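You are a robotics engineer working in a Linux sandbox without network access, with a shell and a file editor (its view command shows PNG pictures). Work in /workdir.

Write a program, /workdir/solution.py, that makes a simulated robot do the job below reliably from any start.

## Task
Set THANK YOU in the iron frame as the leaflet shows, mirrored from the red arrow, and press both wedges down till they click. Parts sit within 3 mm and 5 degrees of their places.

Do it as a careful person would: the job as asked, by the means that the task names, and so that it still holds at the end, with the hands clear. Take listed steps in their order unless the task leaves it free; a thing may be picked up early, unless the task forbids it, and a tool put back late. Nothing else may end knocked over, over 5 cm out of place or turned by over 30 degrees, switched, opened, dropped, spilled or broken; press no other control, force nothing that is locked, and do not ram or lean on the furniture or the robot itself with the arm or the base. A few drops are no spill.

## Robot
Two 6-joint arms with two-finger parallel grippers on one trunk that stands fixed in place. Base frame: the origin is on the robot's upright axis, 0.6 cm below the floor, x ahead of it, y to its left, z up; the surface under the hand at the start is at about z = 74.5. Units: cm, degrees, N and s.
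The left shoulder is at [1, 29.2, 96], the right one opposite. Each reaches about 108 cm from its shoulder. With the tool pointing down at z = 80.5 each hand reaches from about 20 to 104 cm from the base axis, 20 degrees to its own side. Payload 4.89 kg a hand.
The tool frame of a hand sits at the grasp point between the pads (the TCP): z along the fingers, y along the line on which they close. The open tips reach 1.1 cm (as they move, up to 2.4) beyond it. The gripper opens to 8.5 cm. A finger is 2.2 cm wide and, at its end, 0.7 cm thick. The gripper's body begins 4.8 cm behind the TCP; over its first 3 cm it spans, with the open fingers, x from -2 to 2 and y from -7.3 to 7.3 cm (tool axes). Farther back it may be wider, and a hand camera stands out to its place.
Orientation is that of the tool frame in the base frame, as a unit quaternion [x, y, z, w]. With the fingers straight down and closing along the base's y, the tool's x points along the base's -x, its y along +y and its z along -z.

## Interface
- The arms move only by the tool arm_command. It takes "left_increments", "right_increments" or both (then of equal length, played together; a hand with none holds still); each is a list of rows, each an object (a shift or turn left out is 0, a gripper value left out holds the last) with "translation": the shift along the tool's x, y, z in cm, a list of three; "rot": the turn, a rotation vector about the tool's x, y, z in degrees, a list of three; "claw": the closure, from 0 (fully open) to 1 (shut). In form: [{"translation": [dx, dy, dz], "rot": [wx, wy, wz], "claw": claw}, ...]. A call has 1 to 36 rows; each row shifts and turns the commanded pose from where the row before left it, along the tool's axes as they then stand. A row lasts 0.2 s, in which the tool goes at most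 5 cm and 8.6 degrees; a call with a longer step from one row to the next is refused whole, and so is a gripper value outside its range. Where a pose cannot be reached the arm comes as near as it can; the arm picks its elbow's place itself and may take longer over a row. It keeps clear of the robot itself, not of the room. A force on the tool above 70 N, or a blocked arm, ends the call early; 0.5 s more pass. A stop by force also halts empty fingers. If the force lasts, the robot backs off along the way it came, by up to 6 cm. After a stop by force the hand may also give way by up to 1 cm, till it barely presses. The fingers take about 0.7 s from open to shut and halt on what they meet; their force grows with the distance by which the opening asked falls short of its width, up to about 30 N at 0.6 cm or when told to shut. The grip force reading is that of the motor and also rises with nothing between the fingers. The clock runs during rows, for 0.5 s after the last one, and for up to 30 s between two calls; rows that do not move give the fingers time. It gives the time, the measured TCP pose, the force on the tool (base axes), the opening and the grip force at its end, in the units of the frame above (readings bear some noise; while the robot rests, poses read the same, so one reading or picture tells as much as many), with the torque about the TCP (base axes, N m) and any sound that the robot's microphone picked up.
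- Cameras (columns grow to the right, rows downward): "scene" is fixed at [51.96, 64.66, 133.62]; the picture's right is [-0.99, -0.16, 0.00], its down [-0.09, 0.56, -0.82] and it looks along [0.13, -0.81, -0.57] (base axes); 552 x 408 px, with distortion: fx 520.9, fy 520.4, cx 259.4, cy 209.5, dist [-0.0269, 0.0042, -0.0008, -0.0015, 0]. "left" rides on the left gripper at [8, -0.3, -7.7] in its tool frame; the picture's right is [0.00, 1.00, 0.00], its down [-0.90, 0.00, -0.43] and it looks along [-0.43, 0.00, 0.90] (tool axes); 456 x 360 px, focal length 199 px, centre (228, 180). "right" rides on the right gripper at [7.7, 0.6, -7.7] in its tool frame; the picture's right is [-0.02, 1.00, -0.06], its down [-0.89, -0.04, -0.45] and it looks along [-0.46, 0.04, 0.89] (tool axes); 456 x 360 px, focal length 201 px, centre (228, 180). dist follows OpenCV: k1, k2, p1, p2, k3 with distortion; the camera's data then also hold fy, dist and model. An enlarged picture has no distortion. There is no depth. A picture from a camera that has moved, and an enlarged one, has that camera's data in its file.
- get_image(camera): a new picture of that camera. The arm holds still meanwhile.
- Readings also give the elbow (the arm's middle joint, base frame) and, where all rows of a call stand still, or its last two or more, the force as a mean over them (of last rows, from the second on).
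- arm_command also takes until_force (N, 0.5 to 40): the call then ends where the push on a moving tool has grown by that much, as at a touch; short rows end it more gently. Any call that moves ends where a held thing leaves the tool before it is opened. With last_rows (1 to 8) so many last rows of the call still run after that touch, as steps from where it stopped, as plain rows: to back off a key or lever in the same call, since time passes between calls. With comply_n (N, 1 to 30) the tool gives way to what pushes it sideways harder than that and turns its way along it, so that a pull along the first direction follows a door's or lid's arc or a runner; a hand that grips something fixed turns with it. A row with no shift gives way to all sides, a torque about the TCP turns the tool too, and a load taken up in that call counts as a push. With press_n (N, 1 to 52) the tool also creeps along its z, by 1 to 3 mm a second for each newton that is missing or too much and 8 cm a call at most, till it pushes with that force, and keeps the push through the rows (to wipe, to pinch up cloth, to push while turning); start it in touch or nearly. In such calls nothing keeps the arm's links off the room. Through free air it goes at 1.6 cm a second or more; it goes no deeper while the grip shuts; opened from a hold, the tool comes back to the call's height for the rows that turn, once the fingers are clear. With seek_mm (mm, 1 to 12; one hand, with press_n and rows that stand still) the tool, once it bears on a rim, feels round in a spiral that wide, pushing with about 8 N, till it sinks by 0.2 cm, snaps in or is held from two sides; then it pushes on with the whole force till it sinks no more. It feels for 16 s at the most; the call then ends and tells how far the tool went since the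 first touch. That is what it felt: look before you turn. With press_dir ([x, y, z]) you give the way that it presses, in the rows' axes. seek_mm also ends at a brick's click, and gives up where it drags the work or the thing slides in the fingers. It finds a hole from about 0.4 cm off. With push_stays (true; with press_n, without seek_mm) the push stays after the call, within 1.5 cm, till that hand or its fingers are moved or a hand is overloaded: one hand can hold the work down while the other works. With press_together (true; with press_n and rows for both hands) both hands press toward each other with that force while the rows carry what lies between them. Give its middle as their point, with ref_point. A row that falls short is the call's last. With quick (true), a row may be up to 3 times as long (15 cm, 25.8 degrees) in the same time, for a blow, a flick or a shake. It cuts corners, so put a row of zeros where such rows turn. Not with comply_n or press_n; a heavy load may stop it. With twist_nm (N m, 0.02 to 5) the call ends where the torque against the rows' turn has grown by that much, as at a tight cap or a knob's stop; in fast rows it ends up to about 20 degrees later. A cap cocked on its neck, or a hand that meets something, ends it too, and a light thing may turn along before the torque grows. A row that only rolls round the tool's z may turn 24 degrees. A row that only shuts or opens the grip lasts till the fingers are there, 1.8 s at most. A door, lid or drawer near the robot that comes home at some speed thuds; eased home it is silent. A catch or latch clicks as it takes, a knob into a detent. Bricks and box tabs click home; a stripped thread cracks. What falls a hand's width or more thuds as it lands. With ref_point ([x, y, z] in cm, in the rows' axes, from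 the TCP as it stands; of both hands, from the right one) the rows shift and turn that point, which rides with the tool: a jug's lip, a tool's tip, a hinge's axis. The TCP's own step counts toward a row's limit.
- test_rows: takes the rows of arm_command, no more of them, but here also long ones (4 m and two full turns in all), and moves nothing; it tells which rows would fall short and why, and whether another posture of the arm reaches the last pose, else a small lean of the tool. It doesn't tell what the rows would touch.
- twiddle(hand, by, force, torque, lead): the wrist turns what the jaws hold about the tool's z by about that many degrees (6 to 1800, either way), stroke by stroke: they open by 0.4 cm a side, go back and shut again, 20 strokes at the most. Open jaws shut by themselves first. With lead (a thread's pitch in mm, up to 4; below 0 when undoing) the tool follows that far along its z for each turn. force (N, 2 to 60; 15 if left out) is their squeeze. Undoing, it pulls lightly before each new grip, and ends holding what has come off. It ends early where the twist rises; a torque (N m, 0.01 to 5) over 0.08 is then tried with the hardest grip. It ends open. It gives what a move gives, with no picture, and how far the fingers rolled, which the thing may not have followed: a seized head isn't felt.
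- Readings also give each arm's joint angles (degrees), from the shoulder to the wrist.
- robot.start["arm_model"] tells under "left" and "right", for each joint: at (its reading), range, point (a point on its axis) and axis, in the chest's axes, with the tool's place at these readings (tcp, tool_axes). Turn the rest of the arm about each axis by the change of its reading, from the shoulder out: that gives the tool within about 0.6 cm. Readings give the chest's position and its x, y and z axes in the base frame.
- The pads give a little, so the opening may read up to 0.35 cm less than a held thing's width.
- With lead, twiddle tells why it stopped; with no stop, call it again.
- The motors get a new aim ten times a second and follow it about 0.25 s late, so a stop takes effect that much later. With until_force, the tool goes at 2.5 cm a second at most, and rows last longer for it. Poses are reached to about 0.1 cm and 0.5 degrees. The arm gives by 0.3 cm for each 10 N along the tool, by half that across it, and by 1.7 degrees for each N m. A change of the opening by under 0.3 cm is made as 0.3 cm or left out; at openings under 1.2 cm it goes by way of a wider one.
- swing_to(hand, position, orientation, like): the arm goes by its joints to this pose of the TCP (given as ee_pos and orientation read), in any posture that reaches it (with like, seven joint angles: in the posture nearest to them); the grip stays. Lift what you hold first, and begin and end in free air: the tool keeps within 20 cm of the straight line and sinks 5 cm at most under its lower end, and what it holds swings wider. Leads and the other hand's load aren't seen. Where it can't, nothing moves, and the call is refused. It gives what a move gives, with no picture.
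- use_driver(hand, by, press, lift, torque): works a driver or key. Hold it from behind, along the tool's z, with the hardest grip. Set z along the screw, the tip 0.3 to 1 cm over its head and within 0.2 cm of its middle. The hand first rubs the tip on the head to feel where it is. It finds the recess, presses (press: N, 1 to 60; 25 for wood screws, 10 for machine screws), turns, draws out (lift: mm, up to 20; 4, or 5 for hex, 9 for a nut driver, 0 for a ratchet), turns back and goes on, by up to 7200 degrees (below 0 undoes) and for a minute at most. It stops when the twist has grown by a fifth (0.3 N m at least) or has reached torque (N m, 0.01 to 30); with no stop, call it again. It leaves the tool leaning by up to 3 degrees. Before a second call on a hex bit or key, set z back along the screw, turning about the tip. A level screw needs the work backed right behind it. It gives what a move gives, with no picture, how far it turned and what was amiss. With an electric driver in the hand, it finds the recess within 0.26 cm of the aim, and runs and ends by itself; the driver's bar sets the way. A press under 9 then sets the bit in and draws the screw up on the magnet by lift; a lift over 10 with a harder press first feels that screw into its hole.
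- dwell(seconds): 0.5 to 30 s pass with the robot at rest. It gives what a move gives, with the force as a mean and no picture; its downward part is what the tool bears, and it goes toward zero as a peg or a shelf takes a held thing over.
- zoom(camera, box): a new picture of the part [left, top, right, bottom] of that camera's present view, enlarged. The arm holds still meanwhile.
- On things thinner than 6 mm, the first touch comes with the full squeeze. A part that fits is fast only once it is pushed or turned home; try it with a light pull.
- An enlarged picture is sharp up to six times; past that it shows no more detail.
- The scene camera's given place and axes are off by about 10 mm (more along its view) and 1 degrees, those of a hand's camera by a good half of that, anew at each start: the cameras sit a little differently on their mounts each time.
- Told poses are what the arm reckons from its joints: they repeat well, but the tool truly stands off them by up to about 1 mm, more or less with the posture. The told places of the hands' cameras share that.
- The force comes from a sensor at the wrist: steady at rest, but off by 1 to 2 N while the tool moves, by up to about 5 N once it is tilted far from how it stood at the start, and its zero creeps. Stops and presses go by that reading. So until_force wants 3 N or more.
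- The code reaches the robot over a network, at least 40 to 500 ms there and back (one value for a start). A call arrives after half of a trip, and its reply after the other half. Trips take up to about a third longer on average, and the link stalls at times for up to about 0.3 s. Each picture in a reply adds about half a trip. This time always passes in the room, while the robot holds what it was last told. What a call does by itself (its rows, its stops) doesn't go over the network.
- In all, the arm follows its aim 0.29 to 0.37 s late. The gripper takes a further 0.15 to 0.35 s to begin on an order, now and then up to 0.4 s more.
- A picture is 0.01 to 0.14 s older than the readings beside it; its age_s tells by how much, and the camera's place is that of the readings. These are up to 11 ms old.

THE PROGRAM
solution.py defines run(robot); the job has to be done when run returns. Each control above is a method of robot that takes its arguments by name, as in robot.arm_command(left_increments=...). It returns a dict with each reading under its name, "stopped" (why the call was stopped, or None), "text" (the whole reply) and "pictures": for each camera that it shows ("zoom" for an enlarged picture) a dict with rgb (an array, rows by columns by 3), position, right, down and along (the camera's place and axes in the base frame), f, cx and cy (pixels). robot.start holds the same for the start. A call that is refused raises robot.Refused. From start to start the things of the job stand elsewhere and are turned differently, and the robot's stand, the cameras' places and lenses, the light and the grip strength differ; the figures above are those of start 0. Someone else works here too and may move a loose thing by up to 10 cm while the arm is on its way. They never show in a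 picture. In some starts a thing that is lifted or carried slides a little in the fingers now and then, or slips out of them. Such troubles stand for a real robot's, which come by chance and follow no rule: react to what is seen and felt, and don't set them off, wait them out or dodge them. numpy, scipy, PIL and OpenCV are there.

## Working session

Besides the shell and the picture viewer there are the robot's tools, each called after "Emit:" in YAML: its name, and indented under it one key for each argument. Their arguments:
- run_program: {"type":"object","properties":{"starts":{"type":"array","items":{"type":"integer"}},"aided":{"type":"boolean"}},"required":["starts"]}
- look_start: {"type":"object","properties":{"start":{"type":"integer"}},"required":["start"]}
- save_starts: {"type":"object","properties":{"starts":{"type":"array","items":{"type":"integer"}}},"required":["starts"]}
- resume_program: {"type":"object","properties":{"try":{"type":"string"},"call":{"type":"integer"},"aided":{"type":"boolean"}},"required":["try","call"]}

Start 0 reads:
t: 0.0
left_ee_pos: [55.46, 8.24, 108.92]
left_orientation: [0.0, 1.0, 0.0, 0.0]
left_wrist_force: [0.0, 0.0, 0.0]
left_ft_torque: [0.0, 0.0, 0.0]
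left_finger_gap: 8.53
left_grip_force: 0.0
left_joint angles: [21.4, 12.8, 0.0, 83.6, 96.4, 90.0, 21.4]
left_elbow: [14.5, 37.9, 137.4]
right_ee_pos: [55.18, -39.04, 103.35]
right_orientation: [0.0, 1.0, 0.0, 0.001]
right_wrist_force: [0.0, 0.0, 0.0]
right_ft_torque: [0.0, 0.0, 0.0]
right_finger_gap: 8.53
right_grip_force: 0.0
right_joint angles: [-12.4, -0.4, 0.0, 106.6, 106.3, 90.0, -12.4]
right_elbow: [5.9, -41.32, 138.51]
chest position: [0.01, 0.01, 96.01]
chest axes: [[1.0, 0.0004, 0.0], [-0.0004, 1.0, 0.0], [0.0, 0.0, 1.0]]
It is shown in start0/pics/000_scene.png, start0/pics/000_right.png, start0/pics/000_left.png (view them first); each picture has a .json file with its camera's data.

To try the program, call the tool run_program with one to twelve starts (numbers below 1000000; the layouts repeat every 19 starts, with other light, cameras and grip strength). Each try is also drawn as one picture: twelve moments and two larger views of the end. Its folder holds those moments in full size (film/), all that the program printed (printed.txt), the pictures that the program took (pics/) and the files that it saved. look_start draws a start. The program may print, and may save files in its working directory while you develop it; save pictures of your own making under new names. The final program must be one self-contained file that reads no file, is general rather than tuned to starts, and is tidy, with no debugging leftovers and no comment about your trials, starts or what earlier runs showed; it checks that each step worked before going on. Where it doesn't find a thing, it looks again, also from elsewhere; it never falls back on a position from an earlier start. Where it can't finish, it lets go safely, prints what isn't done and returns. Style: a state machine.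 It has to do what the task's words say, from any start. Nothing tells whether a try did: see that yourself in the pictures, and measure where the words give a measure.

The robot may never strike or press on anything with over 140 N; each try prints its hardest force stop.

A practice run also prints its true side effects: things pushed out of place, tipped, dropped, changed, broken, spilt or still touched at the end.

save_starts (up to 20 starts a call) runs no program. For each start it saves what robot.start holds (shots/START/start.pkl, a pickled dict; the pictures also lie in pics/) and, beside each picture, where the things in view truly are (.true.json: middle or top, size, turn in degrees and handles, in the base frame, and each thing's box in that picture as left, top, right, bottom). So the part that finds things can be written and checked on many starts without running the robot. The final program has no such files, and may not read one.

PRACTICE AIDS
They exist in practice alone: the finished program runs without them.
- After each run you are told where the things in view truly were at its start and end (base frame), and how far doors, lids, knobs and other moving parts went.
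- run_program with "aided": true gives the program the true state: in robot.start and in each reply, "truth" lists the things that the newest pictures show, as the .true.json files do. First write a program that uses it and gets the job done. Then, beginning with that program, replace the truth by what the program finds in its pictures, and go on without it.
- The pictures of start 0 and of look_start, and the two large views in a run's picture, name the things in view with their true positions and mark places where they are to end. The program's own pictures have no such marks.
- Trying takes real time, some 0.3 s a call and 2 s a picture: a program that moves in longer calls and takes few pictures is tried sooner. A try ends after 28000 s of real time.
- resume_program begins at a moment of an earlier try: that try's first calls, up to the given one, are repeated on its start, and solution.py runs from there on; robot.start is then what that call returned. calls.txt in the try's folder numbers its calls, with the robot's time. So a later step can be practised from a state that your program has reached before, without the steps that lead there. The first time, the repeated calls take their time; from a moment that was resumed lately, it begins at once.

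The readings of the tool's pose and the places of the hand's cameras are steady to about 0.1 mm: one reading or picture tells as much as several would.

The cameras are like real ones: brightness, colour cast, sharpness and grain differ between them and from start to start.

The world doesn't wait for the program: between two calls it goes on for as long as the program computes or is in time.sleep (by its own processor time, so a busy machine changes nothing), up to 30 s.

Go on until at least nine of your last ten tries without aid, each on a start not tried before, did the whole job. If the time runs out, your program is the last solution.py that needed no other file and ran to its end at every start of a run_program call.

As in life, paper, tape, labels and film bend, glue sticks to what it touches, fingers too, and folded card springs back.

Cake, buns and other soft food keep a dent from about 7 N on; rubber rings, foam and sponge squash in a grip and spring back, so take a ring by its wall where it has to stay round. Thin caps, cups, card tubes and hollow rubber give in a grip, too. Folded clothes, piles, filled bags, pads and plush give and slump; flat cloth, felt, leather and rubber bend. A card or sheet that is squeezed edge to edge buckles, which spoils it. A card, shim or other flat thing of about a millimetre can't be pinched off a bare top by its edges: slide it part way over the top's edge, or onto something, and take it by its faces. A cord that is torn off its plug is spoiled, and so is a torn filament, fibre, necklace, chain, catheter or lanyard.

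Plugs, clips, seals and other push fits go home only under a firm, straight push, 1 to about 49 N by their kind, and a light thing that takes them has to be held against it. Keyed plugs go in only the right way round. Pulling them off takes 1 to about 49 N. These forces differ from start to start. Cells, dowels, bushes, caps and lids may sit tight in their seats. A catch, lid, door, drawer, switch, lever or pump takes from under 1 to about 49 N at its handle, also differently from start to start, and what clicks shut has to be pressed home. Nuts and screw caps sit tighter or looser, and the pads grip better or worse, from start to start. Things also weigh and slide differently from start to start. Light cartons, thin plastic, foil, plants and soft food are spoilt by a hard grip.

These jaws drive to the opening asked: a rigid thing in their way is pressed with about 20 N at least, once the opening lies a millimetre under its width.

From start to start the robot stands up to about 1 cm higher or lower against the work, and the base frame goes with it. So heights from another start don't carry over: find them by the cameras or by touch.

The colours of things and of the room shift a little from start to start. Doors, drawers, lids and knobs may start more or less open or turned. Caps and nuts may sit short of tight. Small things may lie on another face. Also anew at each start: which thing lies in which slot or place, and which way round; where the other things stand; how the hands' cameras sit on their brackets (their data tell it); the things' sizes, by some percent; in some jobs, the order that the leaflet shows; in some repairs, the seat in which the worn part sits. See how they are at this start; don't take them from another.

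```bash
cd /workdir; ls -laR . | head -50; for f in start0/pics/*.json; do echo $f; cat $f; echo; done; nproc; free -g; python3 --version; pip list 2>/dev/null
```

```text
.:
total 16
drwxr-xr-x  4 agent agent 4096 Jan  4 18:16 .
drwxr-xr-x 22 root  root  4096 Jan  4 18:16 ..
drwxr-xr-x  2 agent agent 4096 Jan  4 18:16 pics
drwxr-xr-x  3 agent agent 4096 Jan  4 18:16 start0

./pics:
total 8
drwxr-xr-x 2 agent agent 4096 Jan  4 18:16 .
drwxr-xr-x 4 agent agent 4096 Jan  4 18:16 ..

./start0:
total 12
drwxr-xr-x 3 agent agent 4096 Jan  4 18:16 .
drwxr-xr-x 4 agent agent 4096 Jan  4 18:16 ..
drwxr-xr-x 2 agent agent 4096 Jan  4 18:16 pics

./start0/pics:
total 836
drwxr-xr-x 2 agent agent   4096 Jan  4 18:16 .
drwxr-xr-x 3 agent agent   4096 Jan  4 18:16 ..
-rw-r--r-- 1 agent agent    192 Jan  1  1970 000_left.json
-rw-r--r-- 1 agent agent 244562 Jan  1  1970 000_left.png
-rw-r--r-- 1 agent agent    196 Jan  1  1970 000_right.json
-rw-r--r-- 1 agent agent 214629 Jan  1  1970 000_right.png
-rw-r--r-- 1 agent agent    277 Jan  1  1970 000_scene.json
-rw-r--r-- 1 agent agent 371810 Jan  1  1970 000_scene.png
start0/pics/000_left.json
{"position": [47.47, 8.1, 116.66], "right": [0.0039, 1.0, -0.0021], "down": [0.9046, -0.0026, 0.4262], "along": [0.4262, -0.0035, -0.9046], "f": 199.2, "cx": 228.0, "cy": 180.0, "age_s": 0.05}
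start0/pics/000_right.json
{"position": [47.56, -38.53, 111.09], "right": [0.0184, 0.998, 0.0609], "down": [0.8897, -0.0441, 0.4546], "along": [0.4563, 0.0458, -0.8886], "f": 201.3, "cx": 228.0, "cy": 180.0, "age_s": 0.049}
start0/pics/000_scene.json
{"position": [51.96, 64.66, 133.62], "right": [-0.9867, -0.1624, 0.0], "down": [-0.0924, 0.5613, -0.8225], "along": [0.1335, -0.8115, -0.5688], "f": 520.9, "cx": 259.4, "cy": 209.5, "fy": 520.4, "dist": [-0.0269, 0.0042, -0.0008, -0.0015, 0], "model": "radial", "age_s": 0.034}
2
               total        used        free      shared  buff/cache   available
Mem:               3           0           3           0           0           3
Swap:              0           0           0
Python 3.13.15
```

View /workdir/start0/pics/000_scene.png

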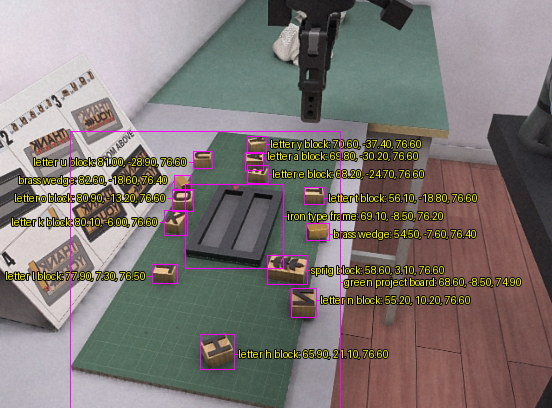

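View /workdir/start0/pics/000_left.png

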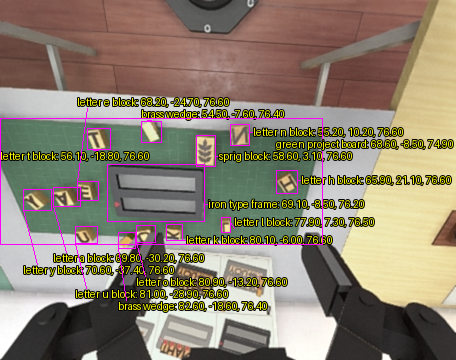

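View /workdir/start0/pics/000_right.png

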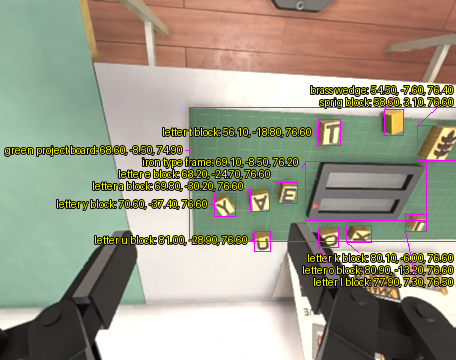

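Emit:
save_starts:
  starts: [0,1,2,3,4,5,6,7,8,9,10,11,12,13,14,15,16,17,18]

```text
shots/0: start.pkl, pics/000_scene.true.json, pics/000_right.true.json, pics/000_left.true.json
shots/1: start.pkl, pics/000_scene.true.json, pics/000_right.true.json, pics/000_left.true.json
shots/2: start.pkl, pics/000_scene.true.json, pics/000_right.true.json, pics/000_left.true.json
shots/3: start.pkl, pics/000_scene.true.json, pics/000_right.true.json, pics/000_left.true.json
shots/4: start.pkl, pics/000_scene.true.json, pics/000_right.true.json, pics/000_left.true.json
shots/5: start.pkl, pics/000_scene.true.json, pics/000_right.true.json, pics/000_left.true.json
shots/6: start.pkl, pics/000_scene.true.json, pics/000_right.true.json, pics/000_left.true.json
shots/7: start.pkl, pics/000_scene.true.json, pics/000_right.true.json, pics/000_left.true.json
shots/8: start.pkl, pics/000_scene.true.json, pics/000_right.true.json, pics/000_left.true.json
shots/9: start.pkl, pics/000_scene.true.json, pics/000_right.true.json, pics/000_left.true.json
shots/10: start.pkl, pics/000_scene.true.json, pics/000_right.true.json, pics/000_left.true.json
shots/11: start.pkl, pics/000_scene.true.json, pics/000_right.true.json, pics/000_left.true.json
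shots/12: start.pkl, pics/000_scene.true.json, pics/000_right.true.json, pics/000_left.true.json
shots/13: start.pkl, pics/000_scene.true.json, pics/000_right.true.json, pics/000_left.true.json
shots/14: start.pkl, pics/000_scene.true.json, pics/000_right.true.json, pics/000_left.true.json
shots/15: start.pkl, pics/000_scene.true.json, pics/000_right.true.json, pics/000_left.true.json
shots/16: start.pkl, pics/000_scene.true.json, pics/000_right.true.json, pics/000_left.true.json
shots/17: start.pkl, pics/000_scene.true.json, pics/000_right.true.json, pics/000_left.true.json
shots/18: start.pkl, pics/000_scene.true.json, pics/000_right.true.json, pics/000_left.true.json
```

```bash
cd /workdir; ls shots/0 shots/0/pics; cat shots/0/pics/000_scene.true.json; echo; python3 -c "
import pickle
d=pickle.load(open('shots/0/start.pkl','rb'))
for k,v in d.items():
    if k!='pictures': print(k,':',v)
for k,v in d['pictures'].items():
    print(k,{a:(b if a!='rgb' else b.shape) for a,b in v.items()})
import numpy, scipy, cv2, PIL
print(numpy.__version__, scipy.__version__, cv2.__version__, PIL.__version__)
"; python3 -c "import matplotlib" ; python3 -c "import torch"; python3 -c "import sklearn"; python3 -c "import numba"; which gcc
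```

```text
shots/0:
pics
start.pkl

shots/0/pics:
000_left.json
000_left.png
000_left.true.json
000_right.json
000_right.png
000_right.true.json
000_scene.json
000_scene.png
000_scene.true.json
{"time_s": 0.0, "things": [{"name": "letter t block", "centre": [56.1, -18.8, 76.6], "size": [2.5, 3.6, 2.5], "yaw": 97.0, "tilt": 0, "foot_top_z": [75.3, 77.8], "box": [304, 187, 324, 204]}, {"name": "letter h block", "centre": [65.9, 21.1, 76.6], "size": [3.1, 3.6, 2.5], "yaw": 124.0, "tilt": 0, "foot_top_z": [75.3, 77.8], "box": [200, 334, 234, 369]}, {"name": "letter a block", "centre": [69.8, -30.2, 76.6], "size": [3.3, 3.6, 2.5], "yaw": -81.0, "tilt": 0, "foot_top_z": [75.3, 77.8], "box": [245, 152, 263, 170]}, {"name": "letter n block", "centre": [55.2, 10.2, 76.6], "size": [3.5, 3.6, 2.5], "yaw": -83.0, "tilt": 0, "foot_top_z": [75.3, 77.8], "box": [291, 288, 316, 317]}, {"name": "letter k block", "centre": [80.1, -6.0, 76.6], "size": [2.9, 3.6, 2.5], "yaw": -8.0, "tilt": 0, "foot_top_z": [75.3, 77.8], "box": [164, 210, 187, 235]}, {"name": "letter y block", "centre": [70.6, -37.4, 76.6], "size": [2.7, 3.6, 2.5], "yaw": 119.0, "tilt": 0, "foot_top_z": [75.3, 77.8], "box": [247, 136, 266, 153]}, {"name": "letter o block", "centre": [80.9, -13.2, 76.6], "size": [3.7, 3.6, 2.5], "yaw": -168.0, "tilt": 0, "foot_top_z": [75.3, 77.8], "box": [172, 189, 193, 211]}, {"name": "letter u block", "centre": [81.0, -28.9, 76.6], "size": [3.0, 3.6, 2.5], "yaw": 100.0, "tilt": 0, "foot_top_z": [75.3, 77.8], "box": [193, 151, 212, 168]}, {"name": "sprig block", "centre": [58.6, 3.1, 76.6], "size": [5.9, 3.6, 2.5], "yaw": -4.0, "tilt": 0, "foot_top_z": [75.3, 77.8], "box": [267, 255, 307, 284]}, {"name": "brass wedge", "centre": [54.5, -7.6, 76.4], "size": [1.9, 3.6, 2.2], "yaw": 112.0, "tilt":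 0, "foot_top_z": [75.3, 77.6], "box": [306, 223, 329, 240]}, {"name": "brass wedge", "centre": [82.6, -18.6, 76.4], "size": [1.9, 3.6, 2.2], "yaw": 41.0, "tilt": 0, "foot_top_z": [75.3, 77.6], "box": [174, 175, 191, 190]}, {"name": "letter e block", "centre": [68.2, -24.7, 76.6], "size": [2.6, 3.6, 2.5], "yaw": -95.0, "tilt": 0, "foot_top_z": [75.3, 77.8], "box": [247, 165, 268, 183]}, {"name": "iron type frame", "centre": [69.1, -8.5, 76.2], "size": [20.9, 13.1, 1.7], "yaw": -93.0, "tilt": 0, "foot_top_z": [75.3, 77.0], "box": [185, 184, 283, 268]}, {"name": "letter l block", "centre": [77.9, 7.3, 76.5], "size": [2.0, 3.2, 2.3], "yaw": -88.0, "tilt": 0, "foot_top_z": [75.3, 77.6], "box": [152, 264, 177, 283]}, {"name": "green project board", "centre": [68.6, -8.5, 74.9], "size": [70.9, 29.5, 0.8], "yaw": -93.0, "tilt": 0, "foot_top_z": [74.5, 75.3], "box": [70, 131, 340, 412]}]}
stopped : None
text : t: 0.0
left_ee_pos: [55.46, 8.24, 108.92]
left_orientation: [0.0, 1.0, 0.0, 0.0]
left_wrist_force: [0.0, 0.0, 0.0]
left_ft_torque: [0.0, 0.0, 0.0]
left_finger_gap: 8.53
left_grip_force: 0.0
left_joint angles: [21.4, 12.8, 0.0, 83.6, 96.4, 90.0, 21.4]
left_elbow: [14.5, 37.9, 137.4]
right_ee_pos: [55.18, -39.04, 103.35]
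right_orientation: [0.0, 1.0, 0.0, 0.001]
right_wrist_force: [0.0, 0.0, 0.0]
right_ft_torque: [0.0, 0.0, 0.0]
right_finger_gap: 8.53
right_grip_force: 0.0
right_joint angles: [-12.4, -0.4, 0.0, 106.6, 106.3, 90.0, -12.4]
right_elbow: [5.9, -41.32, 138.51]
chest position: [0.01, 0.01, 96.01]
chest axes: [[1.0, 0.0004, 0.0], [-0.0004, 1.0, 0.0], [0.0, 0.0, 1.0]]
t : 0.0
left_ee_pos : [55.46, 8.24, 108.92]
left_orientation : [0.0, 1.0, 0.0, 0.0]
left_wrist_force : [0.0, 0.0, 0.0]
left_ft_torque : [0.0, 0.0, 0.0]
left_finger_gap : 8.53
left_grip_force : 0.0
left_joint angles : [21.4, 12.8, 0.0, 83.6, 96.4, 90.0, 21.4]
left_elbow : [14.5, 37.9, 137.4]
right_ee_pos : [55.18, -39.04, 103.35]
right_orientation : [0.0, 1.0, 0.0, 0.001]
right_wrist_force : [0.0, 0.0, 0.0]
right_ft_torque : [0.0, 0.0, 0.0]
right_finger_gap : 8.53
right_grip_force : 0.0
right_joint angles : [-12.4, -0.4, 0.0, 106.6, 106.3, 90.0, -12.4]
right_elbow : [5.9, -41.32, 138.51]
chest position : [0.01, 0.01, 96.01]
chest axes : [[1.0, 0.0004, 0.0], [-0.0004, 1.0, 0.0], [0.0, 0.0, 1.0]]
arm_model : {'left': {'at': [21.41, 12.79, 0.0, 83.56, 96.37, 89.99, 21.42], 'range': [[-170.0, 170.0], [-95.0, 112.0], [0.0, 0.0], [2.0, 164.0], [-66.0, 273.0], [-170.0, 170.0], [-175.0, 175.0]], 'point': [[6.0, 42.0, 0.0], [0.96, 29.15, 0.0], [0.96, 29.15, 0.0], [14.51, 37.91, 41.45], [50.78, 23.69, 37.11], [46.14, 11.87, 37.11], [55.45, 8.22, 27.11]], 'axis': [[0.0, 0.0, -1.0], [0.365, 0.931, 0.0], [0.0, 0.0, 0.0], [0.365, 0.931, 0.0], [-0.365, -0.931, 0.0], [0.931, -0.365, 0.0003], [-0.0003, 0.0002, 1.0]], 'slides': [False, False, False, False, False, False, False], 'tcp': [55.46, 8.22, 12.91], 'tool_axes': [[-1.0, -0.0002, -0.0003], [-0.0002, 1.0, -0.0002], [0.0003, -0.0002, -1.0]]}, 'right': {'at': [-12.38, -0.37, 0.0,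 106.63, 106.31, 89.99, -12.38], 'range': [[-170.0, 170.0], [-95.0, 112.0], [0.0, 0.0], [2.0, 164.0], [-66.0, 273.0], [-170.0, 170.0], [-175.0, 175.0]], 'point': [[6.0, -42.0, 0.0], [8.96, -28.52, 0.0], [8.96, -28.52, 0.0], [5.88, -41.26, 42.5], [42.64, -49.33, 31.52], [45.36, -36.92, 31.52], [55.14, -39.06, 21.53]], 'axis': [[0.0, 0.0, 1.0], [0.2144, 0.9768, 0.0], [0.0, 0.0, 0.0], [0.2144, 0.9768, 0.0], [-0.2144, -0.9768, 0.0], [-0.9768, 0.2144, -0.0009], [0.0009, 0.0, -1.0]], 'slides': [False, False, False, False, False, False, False], 'tcp': [55.15, -39.06, 7.33], 'tool_axes': [[-1.0, 0.0001, -0.0009], [0.0001, 1.0, 0.0], [0.0009, 0.0, -1.0]]}}
scene {'position': array([ 51.96,  64.66, 133.62]), 'right': array([-0.9867, -0.1624,  0.    ]), 'down': array([-0.0924,  0.5613, -0.8225]), 'along': array([ 0.1335, -0.8115, -0.5688]), 'f': 520.9, 'cx': 259.4, 'cy': 209.5, 'fy': 520.4, 'dist': array([-0.0269,  0.0042, -0.0008, -0.0015,  0.    ]), 'model': 'radial', 'age_s': 0.034, 'rgb': (408, 552, 3)}
right {'position': array([ 47.56, -38.53, 111.09]), 'right': array([0.0184, 0.998 , 0.0609]), 'down': array([ 0.8897, -0.0441,  0.4546]), 'along': array([ 0.4563,  0.0458, -0.8886]), 'f': 201.3, 'cx': 228.0, 'cy': 180.0, 'age_s': 0.049, 'rgb': (360, 456, 3)}
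left {'position': array([ 47.47,   8.1 , 116.66]), 'right': array([ 0.0039,  1.    , -0.0021]), 'down': array([ 0.9046, -0.0026,  0.4262]), 'along': array([ 0.4262, -0.0035, -0.9046]), 'f': 199.2, 'cx': 228.0, 'cy': 180.0, 'age_s': 0.05, 'rgb': (360, 456, 3)}
2.3.5 1.16.1 4.12.0 12.3.0Traceback (most recent call last):
  File "<string>", line 1, in <module>
    import matplotlib
ModuleNotFoundError: No module named 'matplotlib'
Traceback (most recent call last):
  File "<string>", line 1, in <module>
    import torch
ModuleNotFoundError: No module named 'torch'
Traceback (most recent call last):
  File "<string>", line 1, in <module>
    import sklearn
ModuleNotFoundError: No module named 'sklearn'
Traceback (most recent call last):
  File "<string>", line 1, in <module>
    import numba
ModuleNotFoundError: No module named 'numba'
which: no gcc in (/usr/local/sbin:/usr/local/bin:/usr/sbin:/usr/bin:/sbin:/bin)
```

Emit:
look_start:
  start: 1

```text
t: 0.0
left_ee_pos: [50.13, 25.03, 106.8]
left_orientation: [0.0, 1.0, 0.0, 0.0]
left_wrist_force: [0.0, 0.0, 0.0]
left_ft_torque: [0.0, 0.0, 0.0]
left_finger_gap: 8.51
left_grip_force: 0.1
left_joint angles: [4.5, -4.3, 0.0, 105.2, 100.9, 90.0, 4.5]
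left_elbow: [2.82, 41.61, 138.4]
right_ee_pos: [70.4, -32.19, 101.46]
right_orientation: [0.0, 1.0, 0.0, 0.001]
right_wrist_force: [0.0, 0.0, 0.0]
right_ft_torque: [0.0, 0.0, 0.0]
right_finger_gap: 8.51
right_grip_force: 0.0
right_joint angles: [-3.2, 21.8, 0.0, 82.8, 104.6, 90.0, -3.2]
right_elbow: [21.79, -42.2, 135.5]
chest position: [-0.0, 0.02, 96.0]
chest axes: [[1.0, 0.0, 0.0], [0.0, 1.0, 0.0], [0.0, 0.0, 1.0]]
pictures: runs/002_start1/pics/000_scene.png, runs/002_start1/pics/000_right.png, runs/002_start1/pics/000_left.png
```

```bash
cd /workdir; mkdir -p tmp; python3 -c "
import cv2, numpy as np
for cam in ['scene','left','right']:
  ims=[cv2.imread(f'shots/{i}/pics/000_{cam}.png') for i in range(19)]
  ims.append(ims[0]*0)
  for k,(a,b) in enumerate([(0,12),(12,20)]):
    cv2.imwrite(f'tmp/all_{cam}{k}.png',np.vstack([np.hstack(ims[r:r+4]) for r in range(a,b,4)]))
"
python3 - <<'E'
import json,pickle
for i in range(19):
    T={}
    for cam in ['scene','left','right']:
        for t in json.load(open(f'/workdir/shots/{i}/pics/000_{cam}.true.json'))['things']:
            T[(t['name'],tuple(t['centre']))]=t
    d=pickle.load(open(f'/workdir/shots/{i}/start.pkl','rb'))
    print('==',i,d['left_ee_pos'],d['right_ee_pos'],d['pictures']['scene']['position'])
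    if i<4:
      for k,t in sorted(T.items()): print('  ',t['name'],t['centre'],t['size'],t['yaw'],t['tilt'],t['foot_top_z'],[x for x in t if x not in ('name','centre','size','yaw','tilt','foot_top_z','box')])
E
```

```text
== 0 [55.46, 8.24, 108.92] [55.18, -39.04, 103.35] [ 51.96  64.66 133.62]
   brass wedge [54.5, -7.6, 76.4] [1.9, 3.6, 2.2] 112.0 0 [75.3, 77.6] []
   brass wedge [82.6, -18.6, 76.4] [1.9, 3.6, 2.2] 41.0 0 [75.3, 77.6] []
   green project board [68.6, -8.5, 74.9] [70.9, 29.5, 0.8] -93.0 0 [74.5, 75.3] []
   iron type frame [69.1, -8.5, 76.2] [20.9, 13.1, 1.7] -93.0 0 [75.3, 77.0] []
   letter a block [69.8, -30.2, 76.6] [3.3, 3.6, 2.5] -81.0 0 [75.3, 77.8] []
   letter e block [68.2, -24.7, 76.6] [2.6, 3.6, 2.5] -95.0 0 [75.3, 77.8] []
   letter h block [65.9, 21.1, 76.6] [3.1, 3.6, 2.5] 124.0 0 [75.3, 77.8] []
   letter k block [80.1, -6.0, 76.6] [2.9, 3.6, 2.5] -8.0 0 [75.3, 77.8] []
   letter l block [77.9, 7.3, 76.5] [2.0, 3.2, 2.3] -88.0 0 [75.3, 77.6] []
   letter n block [55.2, 10.2, 76.6] [3.5, 3.6, 2.5] -83.0 0 [75.3, 77.8] []
   letter o block [80.9, -13.2, 76.6] [3.7, 3.6, 2.5] -168.0 0 [75.3, 77.8] []
   letter t block [56.1, -18.8, 76.6] [2.5, 3.6, 2.5] 97.0 0 [75.3, 77.8] []
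   letter u block [81.0, -28.9, 76.6] [3.0, 3.6, 2.5] 100.0 0 [75.3, 77.8] []
   letter y block [70.6, -37.4, 76.6] [2.7, 3.6, 2.5] 119.0 0 [75.3, 77.8] []
   sprig block [58.6, 3.1, 76.6] [5.9, 3.6, 2.5] -4.0 0 [75.3, 77.8] []
== 1 [50.13, 25.03, 106.8] [70.4, -32.19, 101.46] [-18.03 109.43 179.14]
   brass wedge [80.9, -22.7, 75.7] [1.9, 3.5, 2.2] 139.0 0 [74.6, 76.8] []
   brass wedge [89.1, -23.5, 75.7] [1.9, 3.5, 2.2] -34.0 0 [74.6, 76.8] []
   green project board [75.7, 7.7, 74.2] [71.6, 29.4, 0.8] -76.0 0 [73.8, 74.6] []
   iron type frame [76.2, 7.8, 75.4] [20.4, 12.8, 1.7] -76.0 0 [74.6, 76.3] []
   letter a block [92.3, -12.7, 75.8] [3.2, 3.6, 2.4] 111.0 0 [74.6, 77.0] []
   letter e block [80.1, -8.2, 75.7] [2.4, 3.3, 2.3] -78.0 0 [74.6, 76.9] []
   letter h block [60.8, 10.8, 75.8] [3.0, 3.6, 2.4] 107.0 0 [74.6, 77.0] []
   letter k block [64.9, -1.0, 75.8] [2.8, 3.6, 2.4] 37.0 0 [74.6, 77.0] []
   letter l block [80.0, 25.6, 75.8] [2.2, 3.5, 2.4] -71.0 0 [74.6, 77.0] []
   letter n block [88.6, 24.0, 75.5] [3.5, 3.6, 2.4] -16.0 12 [73.8, 77.2] []
   letter o block [62.0, 23.7, 75.8] [3.7, 3.6, 2.4] 105.0 0 [74.6, 77.0] []
   letter t block [72.7, -23.0, 75.8] [2.4, 3.6, 2.4] -119.0 0 [74.6, 77.0] []
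   letter u block [73.8, -15.3, 75.8] [2.9, 3.6, 2.4] 154.0 0 [74.6, 77.0] []
   letter y block [87.1, -6.3, 75.8] [2.6, 3.6, 2.4] 84.0 0 [74.6, 77.0] []
   sprig block [58.5, 34.8, 75.8] [5.8, 3.6, 2.4] -46.0 0 [74.6, 77.0] []
== 2 [51.16, 22.84, 106.63] [61.2, -24.17, 109.76] [ 41.36 -59.89 140.79]
   brass wedge [52.8, 2.1, 76.5] [1.8, 3.4, 2.1] -10.0 0 [75.4, 77.5] []
   brass wedge [80.0, -5.2, 76.3] [1.8, 3.4, 2.1] 62.0 22 [74.5, 78.0] []
   green project board [65.2, -2.3, 75.0] [67.6, 28.7, 0.8] -96.0 0 [74.6, 75.4] []
   iron type frame [65.7, -2.4, 76.2] [19.8, 12.4, 1.6] -96.0 0 [75.4, 77.0] []
   letter a block [73.5, 23.8, 76.6] [3.2, 3.5, 2.4] 44.0 0 [75.4, 77.8] []
   letter e block [64.2, -17.8, 76.6] [2.5, 3.4, 2.4] -98.0 0 [75.4, 77.7] []
   letter h block [50.4, 5.5, 76.3] [2.9, 3.5, 2.4] -75.0 15 [74.6, 78.0] []
   letter k block [59.1, 28.7, 76.6] [2.7, 3.5, 2.4] 15.0 0 [75.4, 77.8] []
   letter l block [74.8, 12.3, 76.5] [2.2, 3.6, 2.2] -91.0 0 [75.4, 77.5] []
   letter n block [62.2, -24.0, 76.6] [3.4, 3.5, 2.4] 111.0 0 [75.4, 77.8] []
   letter o block [78.6, -18.8, 76.4] [3.6, 3.5, 2.4] 144.0 18 [74.6, 78.3] []
   letter t block [54.4, -5.3, 76.6] [2.3, 3.5, 2.4] -65.0 0 [75.4, 77.8] []
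   letter u block [66.3, 33.0, 76.2] [2.8, 3.5, 2.4] -91.0 19 [74.6, 77.8] []
   letter y block [52.2, -19.7, 76.6] [2.5, 3.5, 2.4] 43.0 0 [75.4, 77.8] []
   sprig block [61.5, 17.1, 76.6] [5.6, 3.5, 2.4] 96.0 0 [75.4, 77.8] []
== 3 [53.6, 16.46, 105.1] [58.5, -32.79, 108.48] [ 15.31 101.11 153.21]
   brass wedge [54.6, -19.8, 75.8] [1.7, 3.2, 2.0] -154.0 0 [74.8, 76.8] []
   brass wedge [75.7, 16.7, 75.5] [1.7, 3.2, 2.0] 125.0 17 [74.0, 76.9] []
   green project board [60.6, 13.1, 74.4] [67.9, 28.4, 0.8] -84.0 0 [74.0, 74.8] []
   greeting leaflet [90.3, 15.9, 87.3] [42.0, 19.3, 26.5] -84.0 0 [74.0, 100.6] []
   iron type frame [61.0, 13.1, 75.6] [18.4, 11.5, 1.5] -84.0 0 [74.8, 76.3] []
   letter a block [77.8, -21.0, 75.6] [2.9, 3.2, 2.2] 51.0 13 [74.0, 77.1] []
   letter e block [62.5, -2.4, 76.0] [2.5, 3.4, 2.3] -86.0 0 [74.8, 77.1] []
   letter h block [47.3, -2.2, 75.8] [2.7, 3.2, 2.2] 59.0 21 [74.0, 77.6] []
   letter k block [48.0, -17.0, 75.6] [2.5, 3.2, 2.2] 53.0 15 [74.0, 77.2] []
   letter l block [67.1, 29.3, 76.0] [2.2, 3.5, 2.3] -79.0 0 [74.8, 77.1] []
   letter n block [75.5, 24.6, 75.1] [3.1, 3.2, 2.2] 98.0 0 [74.0, 76.2] []
   letter o block [66.7, -23.6, 75.1] [3.3, 3.2, 2.2] 74.0 0 [74.0, 76.2] []
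   letter t block [78.0, -9.7, 75.7] [2.2, 3.2, 2.2] -47.0 18 [74.0, 77.3] []
   letter u block [74.1, 34.6, 75.6] [2.6, 3.2, 2.2] 38.0 15 [74.0, 77.2] []
   letter y block [52.5, 29.8, 75.9] [2.4, 3.2, 2.2] -31.0 0 [74.8, 77.0] []
   sprig block [57.6, 41.1, 75.9] [5.2, 3.2, 2.2] -138.0 0 [74.8, 77.0] []
== 4 [52.66, 19.04, 106.7] [65.47, -41.79, 99.85] [ 14.92  61.84 136.17]
== 5 [56.04, -0.54, 106.07] [33.56, -50.86, 97.8] [-24.08 -64.62 185.46]
== 6 [65.2, 37.13, 108.88] [54.49, -13.11, 98.4] [ 15.95  62.14 134.06]
== 7 [52.71, 18.93, 104.71] [59.36, -34.37, 99.42] [  7.21  93.12 154.55]
== 8 [67.51, 31.2, 104.8] [67.98, -29.61, 107.52] [ 18.23  92.39 221.67]
== 9 [54.23, 30.07, 101.93] [54.9, -11.43, 102.37] [  7.5   66.72 144.16]
== 10 [60.24, 30.18, 102.13] [54.64, -12.63, 108.43] [  9.93  77.77 136.94]
== 11 [61.47, 26.06, 102.54] [63.02, -16.88, 108.42] [ 34.05 -66.31 134.18]
== 12 [64.52, 4.57, 99.13] [54.86, -49.97, 103.12] [ 11.57 -41.98 207.6 ]
== 13 [55.05, 36.16, 100.43] [55.01, -10.71, 98.67] [ 38.5    4.77 173.77]
== 14 [56.68, 19.4, 105.36] [49.59, -26.1, 106.9] [ 54.88 -58.81 156.99]
== 15 [54.37, 30.45, 105.55] [53.93, -15.4, 98.72] [-14.21  83.16 163.65]
== 16 [51.1, 22.98, 107.45] [59.52, -22.23, 104.85] [  4.39 126.55 196.16]
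== 17 [59.14, 11.19, 108.5] [62.5, -50.14, 105.08] [  7.94 -63.25 136.  ]
== 18 [56.06, 1.5, 108.44] [50.38, -55.1, 106.67] [ 63.66  42.48 153.52]
```

View /workdir/tmp/all_scene0.png

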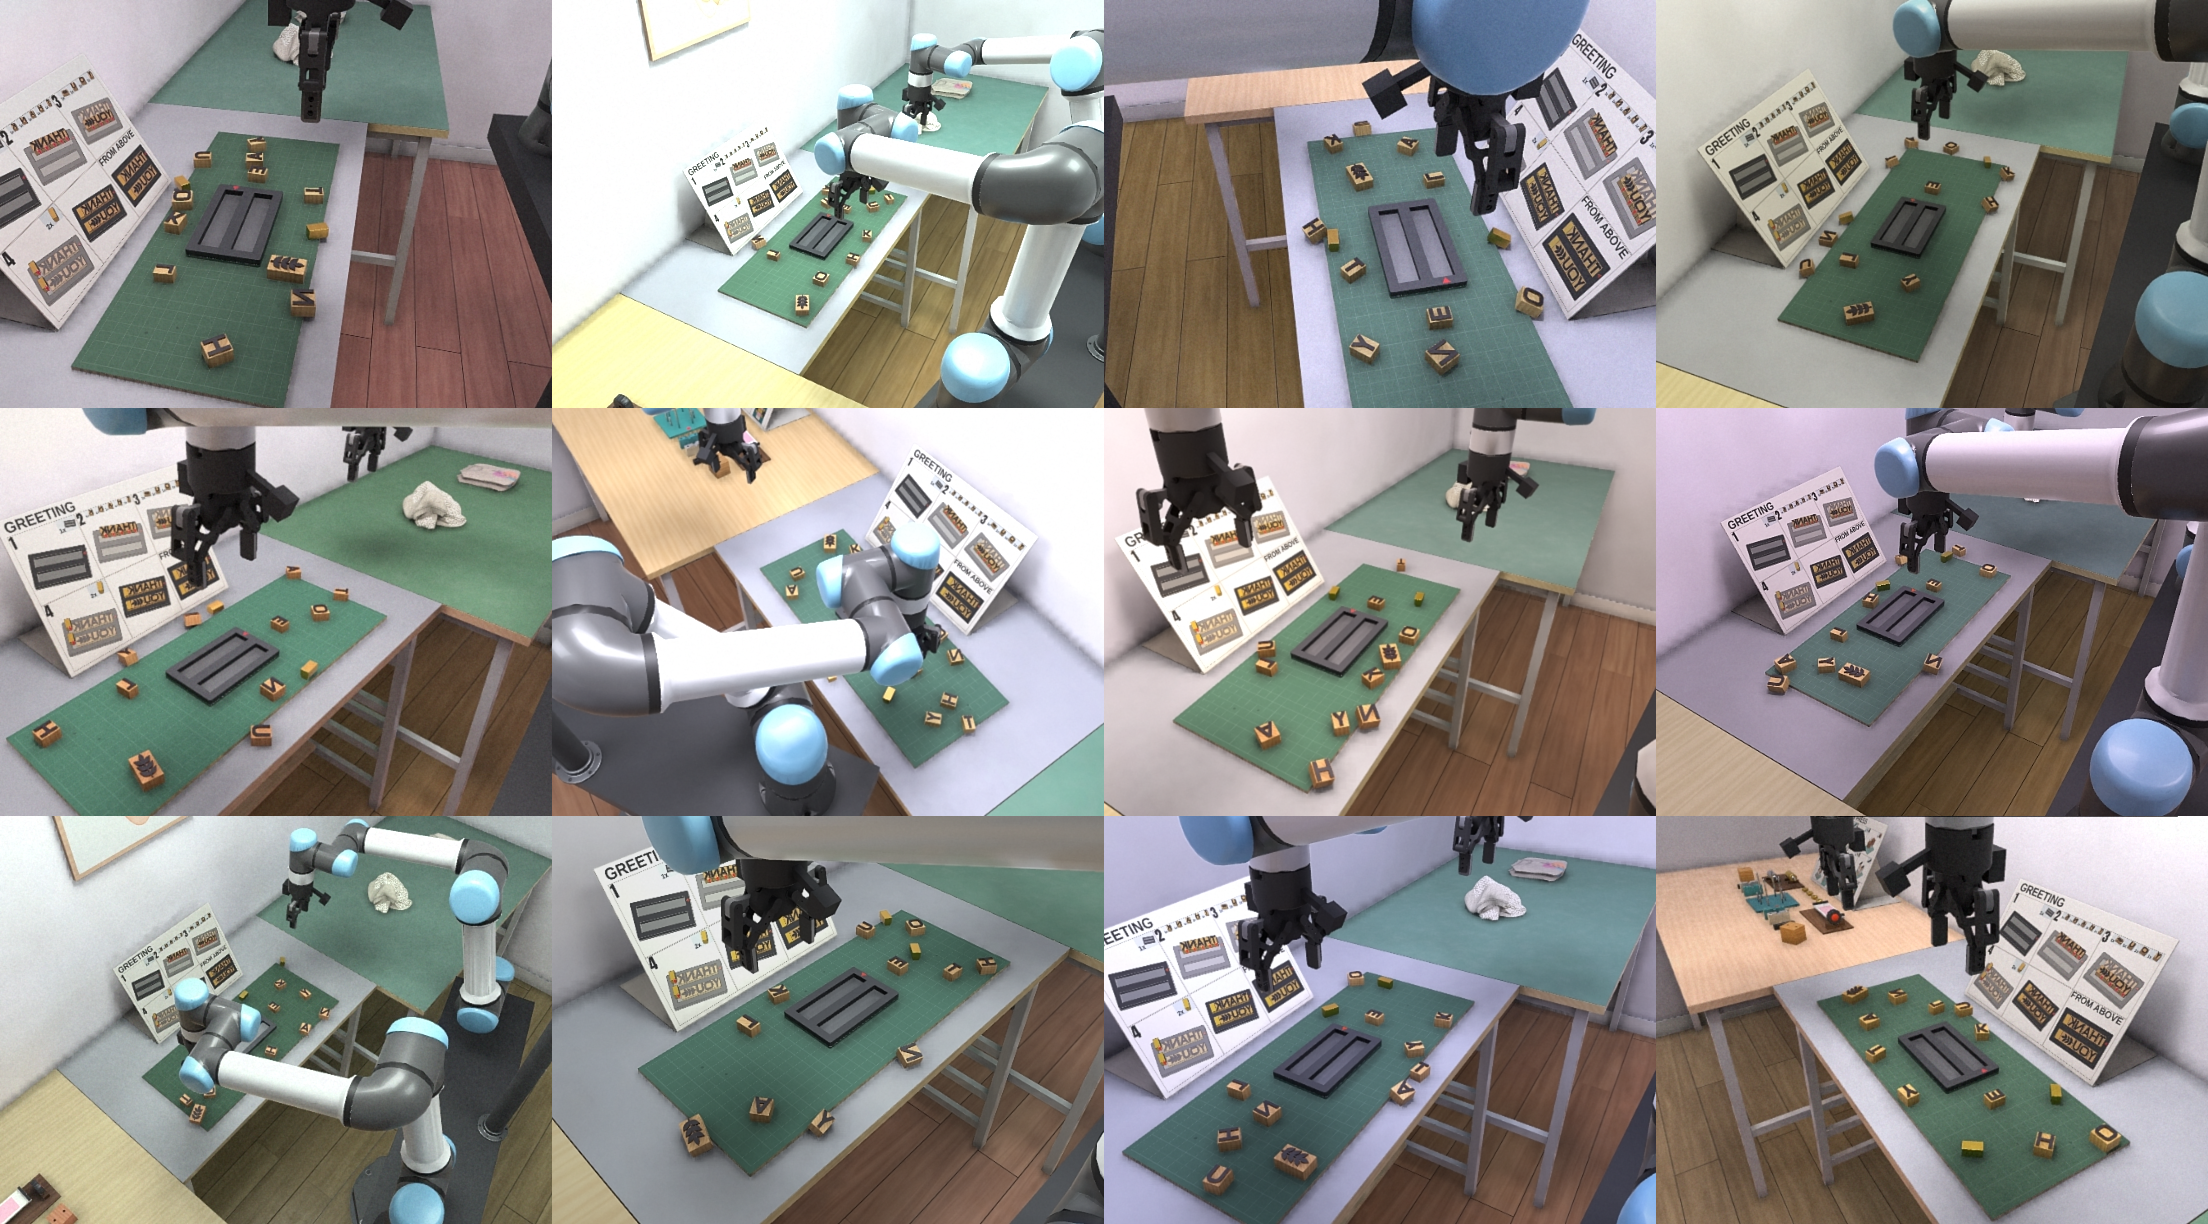

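View /workdir/runs/002_start1/pics/000_scene.png

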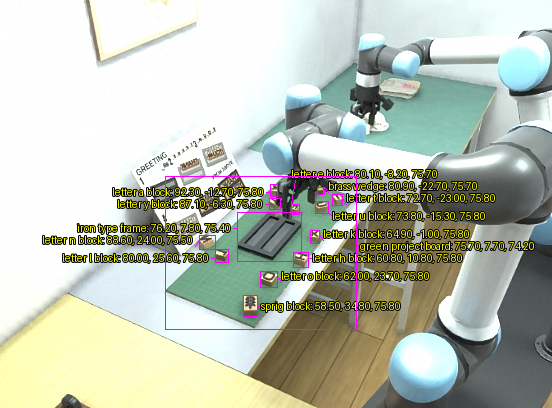

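```bash
cd /workdir; python3 - <<'E'
import json,pickle,numpy as np
for i in range(19):
    T={}
    for cam in ['scene','left','right']:
        for t in json.load(open(f'/workdir/shots/{i}/pics/000_{cam}.true.json'))['things']:
            T[(t['name'],tuple(t['centre']))]=t
    fr=[t for t in T.values() if 'frame' in t['name']][0]
    a=np.radians(fr['yaw']+90); R=np.array([[np.cos(a),np.sin(a)],[-np.sin(a),np.cos(a)]])
    print('==',i,fr['centre'],fr['size'],fr['yaw'],len(T))
    s=''
    for k,t in sorted(T.items()):
        n=t['name'].replace('letter ','').replace(' block','').replace('brass ','')
        if 'frame' in n: continue
        p=R@(np.array(t['centre'][:2])-fr['centre'][:2])
        s+=f" {n}({p[0]:.0f},{p[1]:.0f})"+(f"t{t['tilt']}" if t['tilt'] else '')+(str(t['size']) if len(n)>6 else '')
    print(s)
E
```

```text
== 0 [69.1, -8.5, 76.2] [20.9, 13.1, 1.7] -93.0 15
 wedge(-15,0) wedge(14,-9) green project board(-0,-0)[70.9, 29.5, 0.8] a(2,-22) e(-0,-16) h(-5,29) k(11,3) l(8,16) n(-15,18) o(12,-4) t(-12,-11) u(13,-20) y(3,-29) sprig(-11,11)
== 1 [76.2, 7.8, 75.4] [20.4, 12.8, 1.7] -76.0 15
 wedge(-3,-31) wedge(5,-33) green project board(-1,0)[71.6, 29.4, 0.8] a(11,-24) e(-0,-16) h(-14,7) k(-13,-6) l(8,16) n(16,13)t12 o(-10,19) t(-11,-29) u(-8,-22) y(7,-16) sprig(-11,30)
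== 2 [65.7, -2.4, 76.2] [19.8, 12.4, 1.6] -96.0 15
 wedge(-13,3) wedge(15,-1)t22 green project board(-1,0)[67.6, 28.7, 0.8] a(5,27) e(0,-15) h(-16,6)t15 k(-10,30) l(8,16) n(-1,-22) o(15,-15)t18 t(-11,-4) u(-3,35)t19 y(-12,-19) sprig(-6,19)
== 3 [61.0, 13.1, 75.6] [18.4, 11.5, 1.5] -84.0 16
 wedge(-10,-32) wedge(15,2)t17 green project board(-0,0)[67.9, 28.4, 0.8] greeting leaflet(29,-0)[42.0, 19.3, 26.5] a(13,-36)t13 e(-0,-16) h(-15,-14)t21 k(-16,-29)t15 l(8,15) n(16,10) o(2,-37) t(15,-24)t18 u(15,20)t15 y(-7,17) sprig(-0,28)
== 4 [66.2, 4.9, 75.2] [18.7, 11.7, 1.5] -93.0 15
 wedge(-13,-9) wedge(15,-13)t90 green project board(-0,-0)[71.3, 27.9, 0.8] a(11,-35) e(-0,-16) h(9,31) k(15,-6)t26 l(8,16) n(-12,-0) o(-4,-25) t(-3,-35) u(-16,9) y(15,11)t17 sprig(-9,25)
== 5 [51.5, -39.8, 74.6] [19.0, 11.9, 1.6] -121.0 15
 wedge(-17,-5)t90 wedge(-9,-18) green project board(-0,0)[68.1, 28.0, 0.8] a(-12,21) e(0,-16) h(2,-26) k(10,24) l(7,16) n(11,-18) o(11,-11) t(1,-33) u(-7,26) y(-4,-28) sprig(6,30)
== 6 [72.0, 9.0, 75.1] [20.0, 12.5, 1.6] -78.0 15
 wedge(-8,-22) wedge(11,-14) green project board(-0,-0)[67.2, 29.2, 0.8] a(-4,29) e(0,-15) h(-16,30)t19 k(-12,8) l(8,15) n(-16,17)t15 o(-12,-8) t(4,-37) u(12,11) y(-13,21) sprig(-12,1)
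== 7 [69.4, 3.9, 75.5] [20.7, 13.0, 1.7] -90.0 15
 wedge(5,-30) wedge(11,-8) green project board(-0,0)[66.9, 28.8, 0.8] a(11,30) e(0,-15) h(10,-0) k(16,-23)t20 l(8,15) n(-17,12)t13 o(-9,-30) t(4,-37) u(8,35)t14 y(3,25) sprig(-4,24)
== 8 [73.9, -1.1, 75.6] [19.6, 12.3, 1.6] -104.0 15
 wedge(12,-35)t17 wedge(12,-12) green project board(-1,-0)[67.0, 29.7, 0.8] a(-14,-15) e(-0,-15) h(-11,-0) k(5,-25) l(8,15) n(-15,-25) o(-7,24) t(-4,31) u(15,10)t20 y(-5,-27) sprig(-10,32)
== 9 [62.4, 10.2, 75.6] [18.6, 11.6, 1.5] -88.0 16
 wedge(1,-22) wedge(13,-28) green project board(-0,0)[69.4, 28.7, 0.8] greeting leaflet(27,4)[42.0, 19.3, 26.5] a(-8,26) e(0,-16) h(-12,-29) k(10,6) l(7,16) n(-17,1)t16 o(6,-29) t(-9,-22) u(13,-21) y(-16,22)t26 sprig(-5,36)t12
== 10 [67.9, 15.4, 75.5] [19.1, 12.0, 1.6] -85.0 16
 wedge(6,-31) wedge(10,-14) green project board(-0,0)[70.9, 29.1, 0.8] greeting leaflet(28,2)[42.0, 19.3, 26.5] a(-17,2)t17 e(0,-16) h(0,26) k(-13,-23) l(8,16) n(-1,18) o(13,-29) t(-17,-5) u(-4,32) y(-13,-10) sprig(-11,24)
== 11 [73.6, 4.6, 74.8] [19.4, 12.1, 1.6] -86.0 15
 wedge(-10,-24) wedge(10,-21) green project board(-0,0)[70.3, 28.1, 0.7] a(-8,19) e(0,-16) h(0,-29) k(11,3) l(7,16) n(2,25) o(10,-33) t(-12,7) u(12,12) y(-13,-7) sprig(-6,32)
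== 12 [66.7, -19.9, 75.4] [18.6, 11.7, 1.5] -104.0 15
 wedge(13,-4) wedge(16,-10)t90 green project board(-0,0)[67.8, 29.3, 0.8] a(8,29) e(-0,-16) h(4,20) k(-12,12) l(8,16) n(-6,-32) o(13,-37) t(-14,21) u(15,7)t22 y(-8,-25) sprig(-16,-4)t14
== 13 [58.8, 13.3, 74.8] [20.8, 13.0, 1.7] -86.0 16
 wedge(-9,-29) wedge(-2,-21) green project board(-1,-0)[71.4, 29.4, 0.8] greeting leaflet(29,0)[42.0, 19.3, 26.5] a(9,29) e(0,-16) h(12,-21) k(16,2)t13 l(8,16) n(0,15) o(16,-10)t12 t(-12,-21) u(14,17) y(1,35) sprig(-15,16)
== 14 [73.8, 2.3, 76.1] [21.1, 13.2, 1.7] -76.0 15
 wedge(-8,-21) wedge(-9,-36) green project board(-1,0)[67.8, 29.1, 0.7] a(-2,-34)t17 e(-0,-16) h(10,-22) k(-10,33) l(8,15) n(12,-30) o(-8,14) t(11,-5) u(-17,16)t12 y(-11,-15) sprig(-12,4)
== 15 [60.8, 9.1, 75.2] [19.7, 12.3, 1.6] -87.0 15
 wedge(-9,-26) wedge(15,-22)t15 green project board(-1,-0)[67.8, 27.9, 0.8] a(12,-35)t17 e(-0,-16) h(-16,21)t15 k(-15,8)t21 l(7,15) n(12,6) o(10,-15) t(-15,-17)t18 u(-12,13) y(16,17) sprig(-12,29)
== 16 [76.3, 15.8, 76.2] [19.8, 12.4, 1.6] -86.0 14
 wedge(9,-22) wedge(10,3) green project board(-0,0)[69.3, 28.3, 0.8] a(-15,-21)t19 e(-0,-16) h(11,30) k(0,-36)t14 n(-16,28)t15 o(11,-3) t(16,-29)t12 u(3,36)t17 y(-16,18)t17 sprig(-12,4)
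== 17 [70.1, -16.0, 76.3] [20.9, 13.1, 1.7] -98.0 15
 wedge(-13,-32) wedge(13,-24) green project board(-0,-0)[68.0, 29.3, 0.7] a(-13,-4) e(0,-16) h(-10,-10) k(12,11) l(8,16) n(-2,37) o(12,18) t(1,-28) u(8,28) y(6,-22) sprig(-12,31)
== 18 [71.4, -24.3, 75.3] [19.8, 12.4, 1.6] -102.0 14
 wedge(12,-14) wedge(14,5) a(-15,-25) e(0,-16) h(16,23)t14 k(-13,21) l(8,16) n(13,-32) o(-3,-23) t(-15,-17) u(-6,-31) y(-4,33) sprig(-13,7)
```

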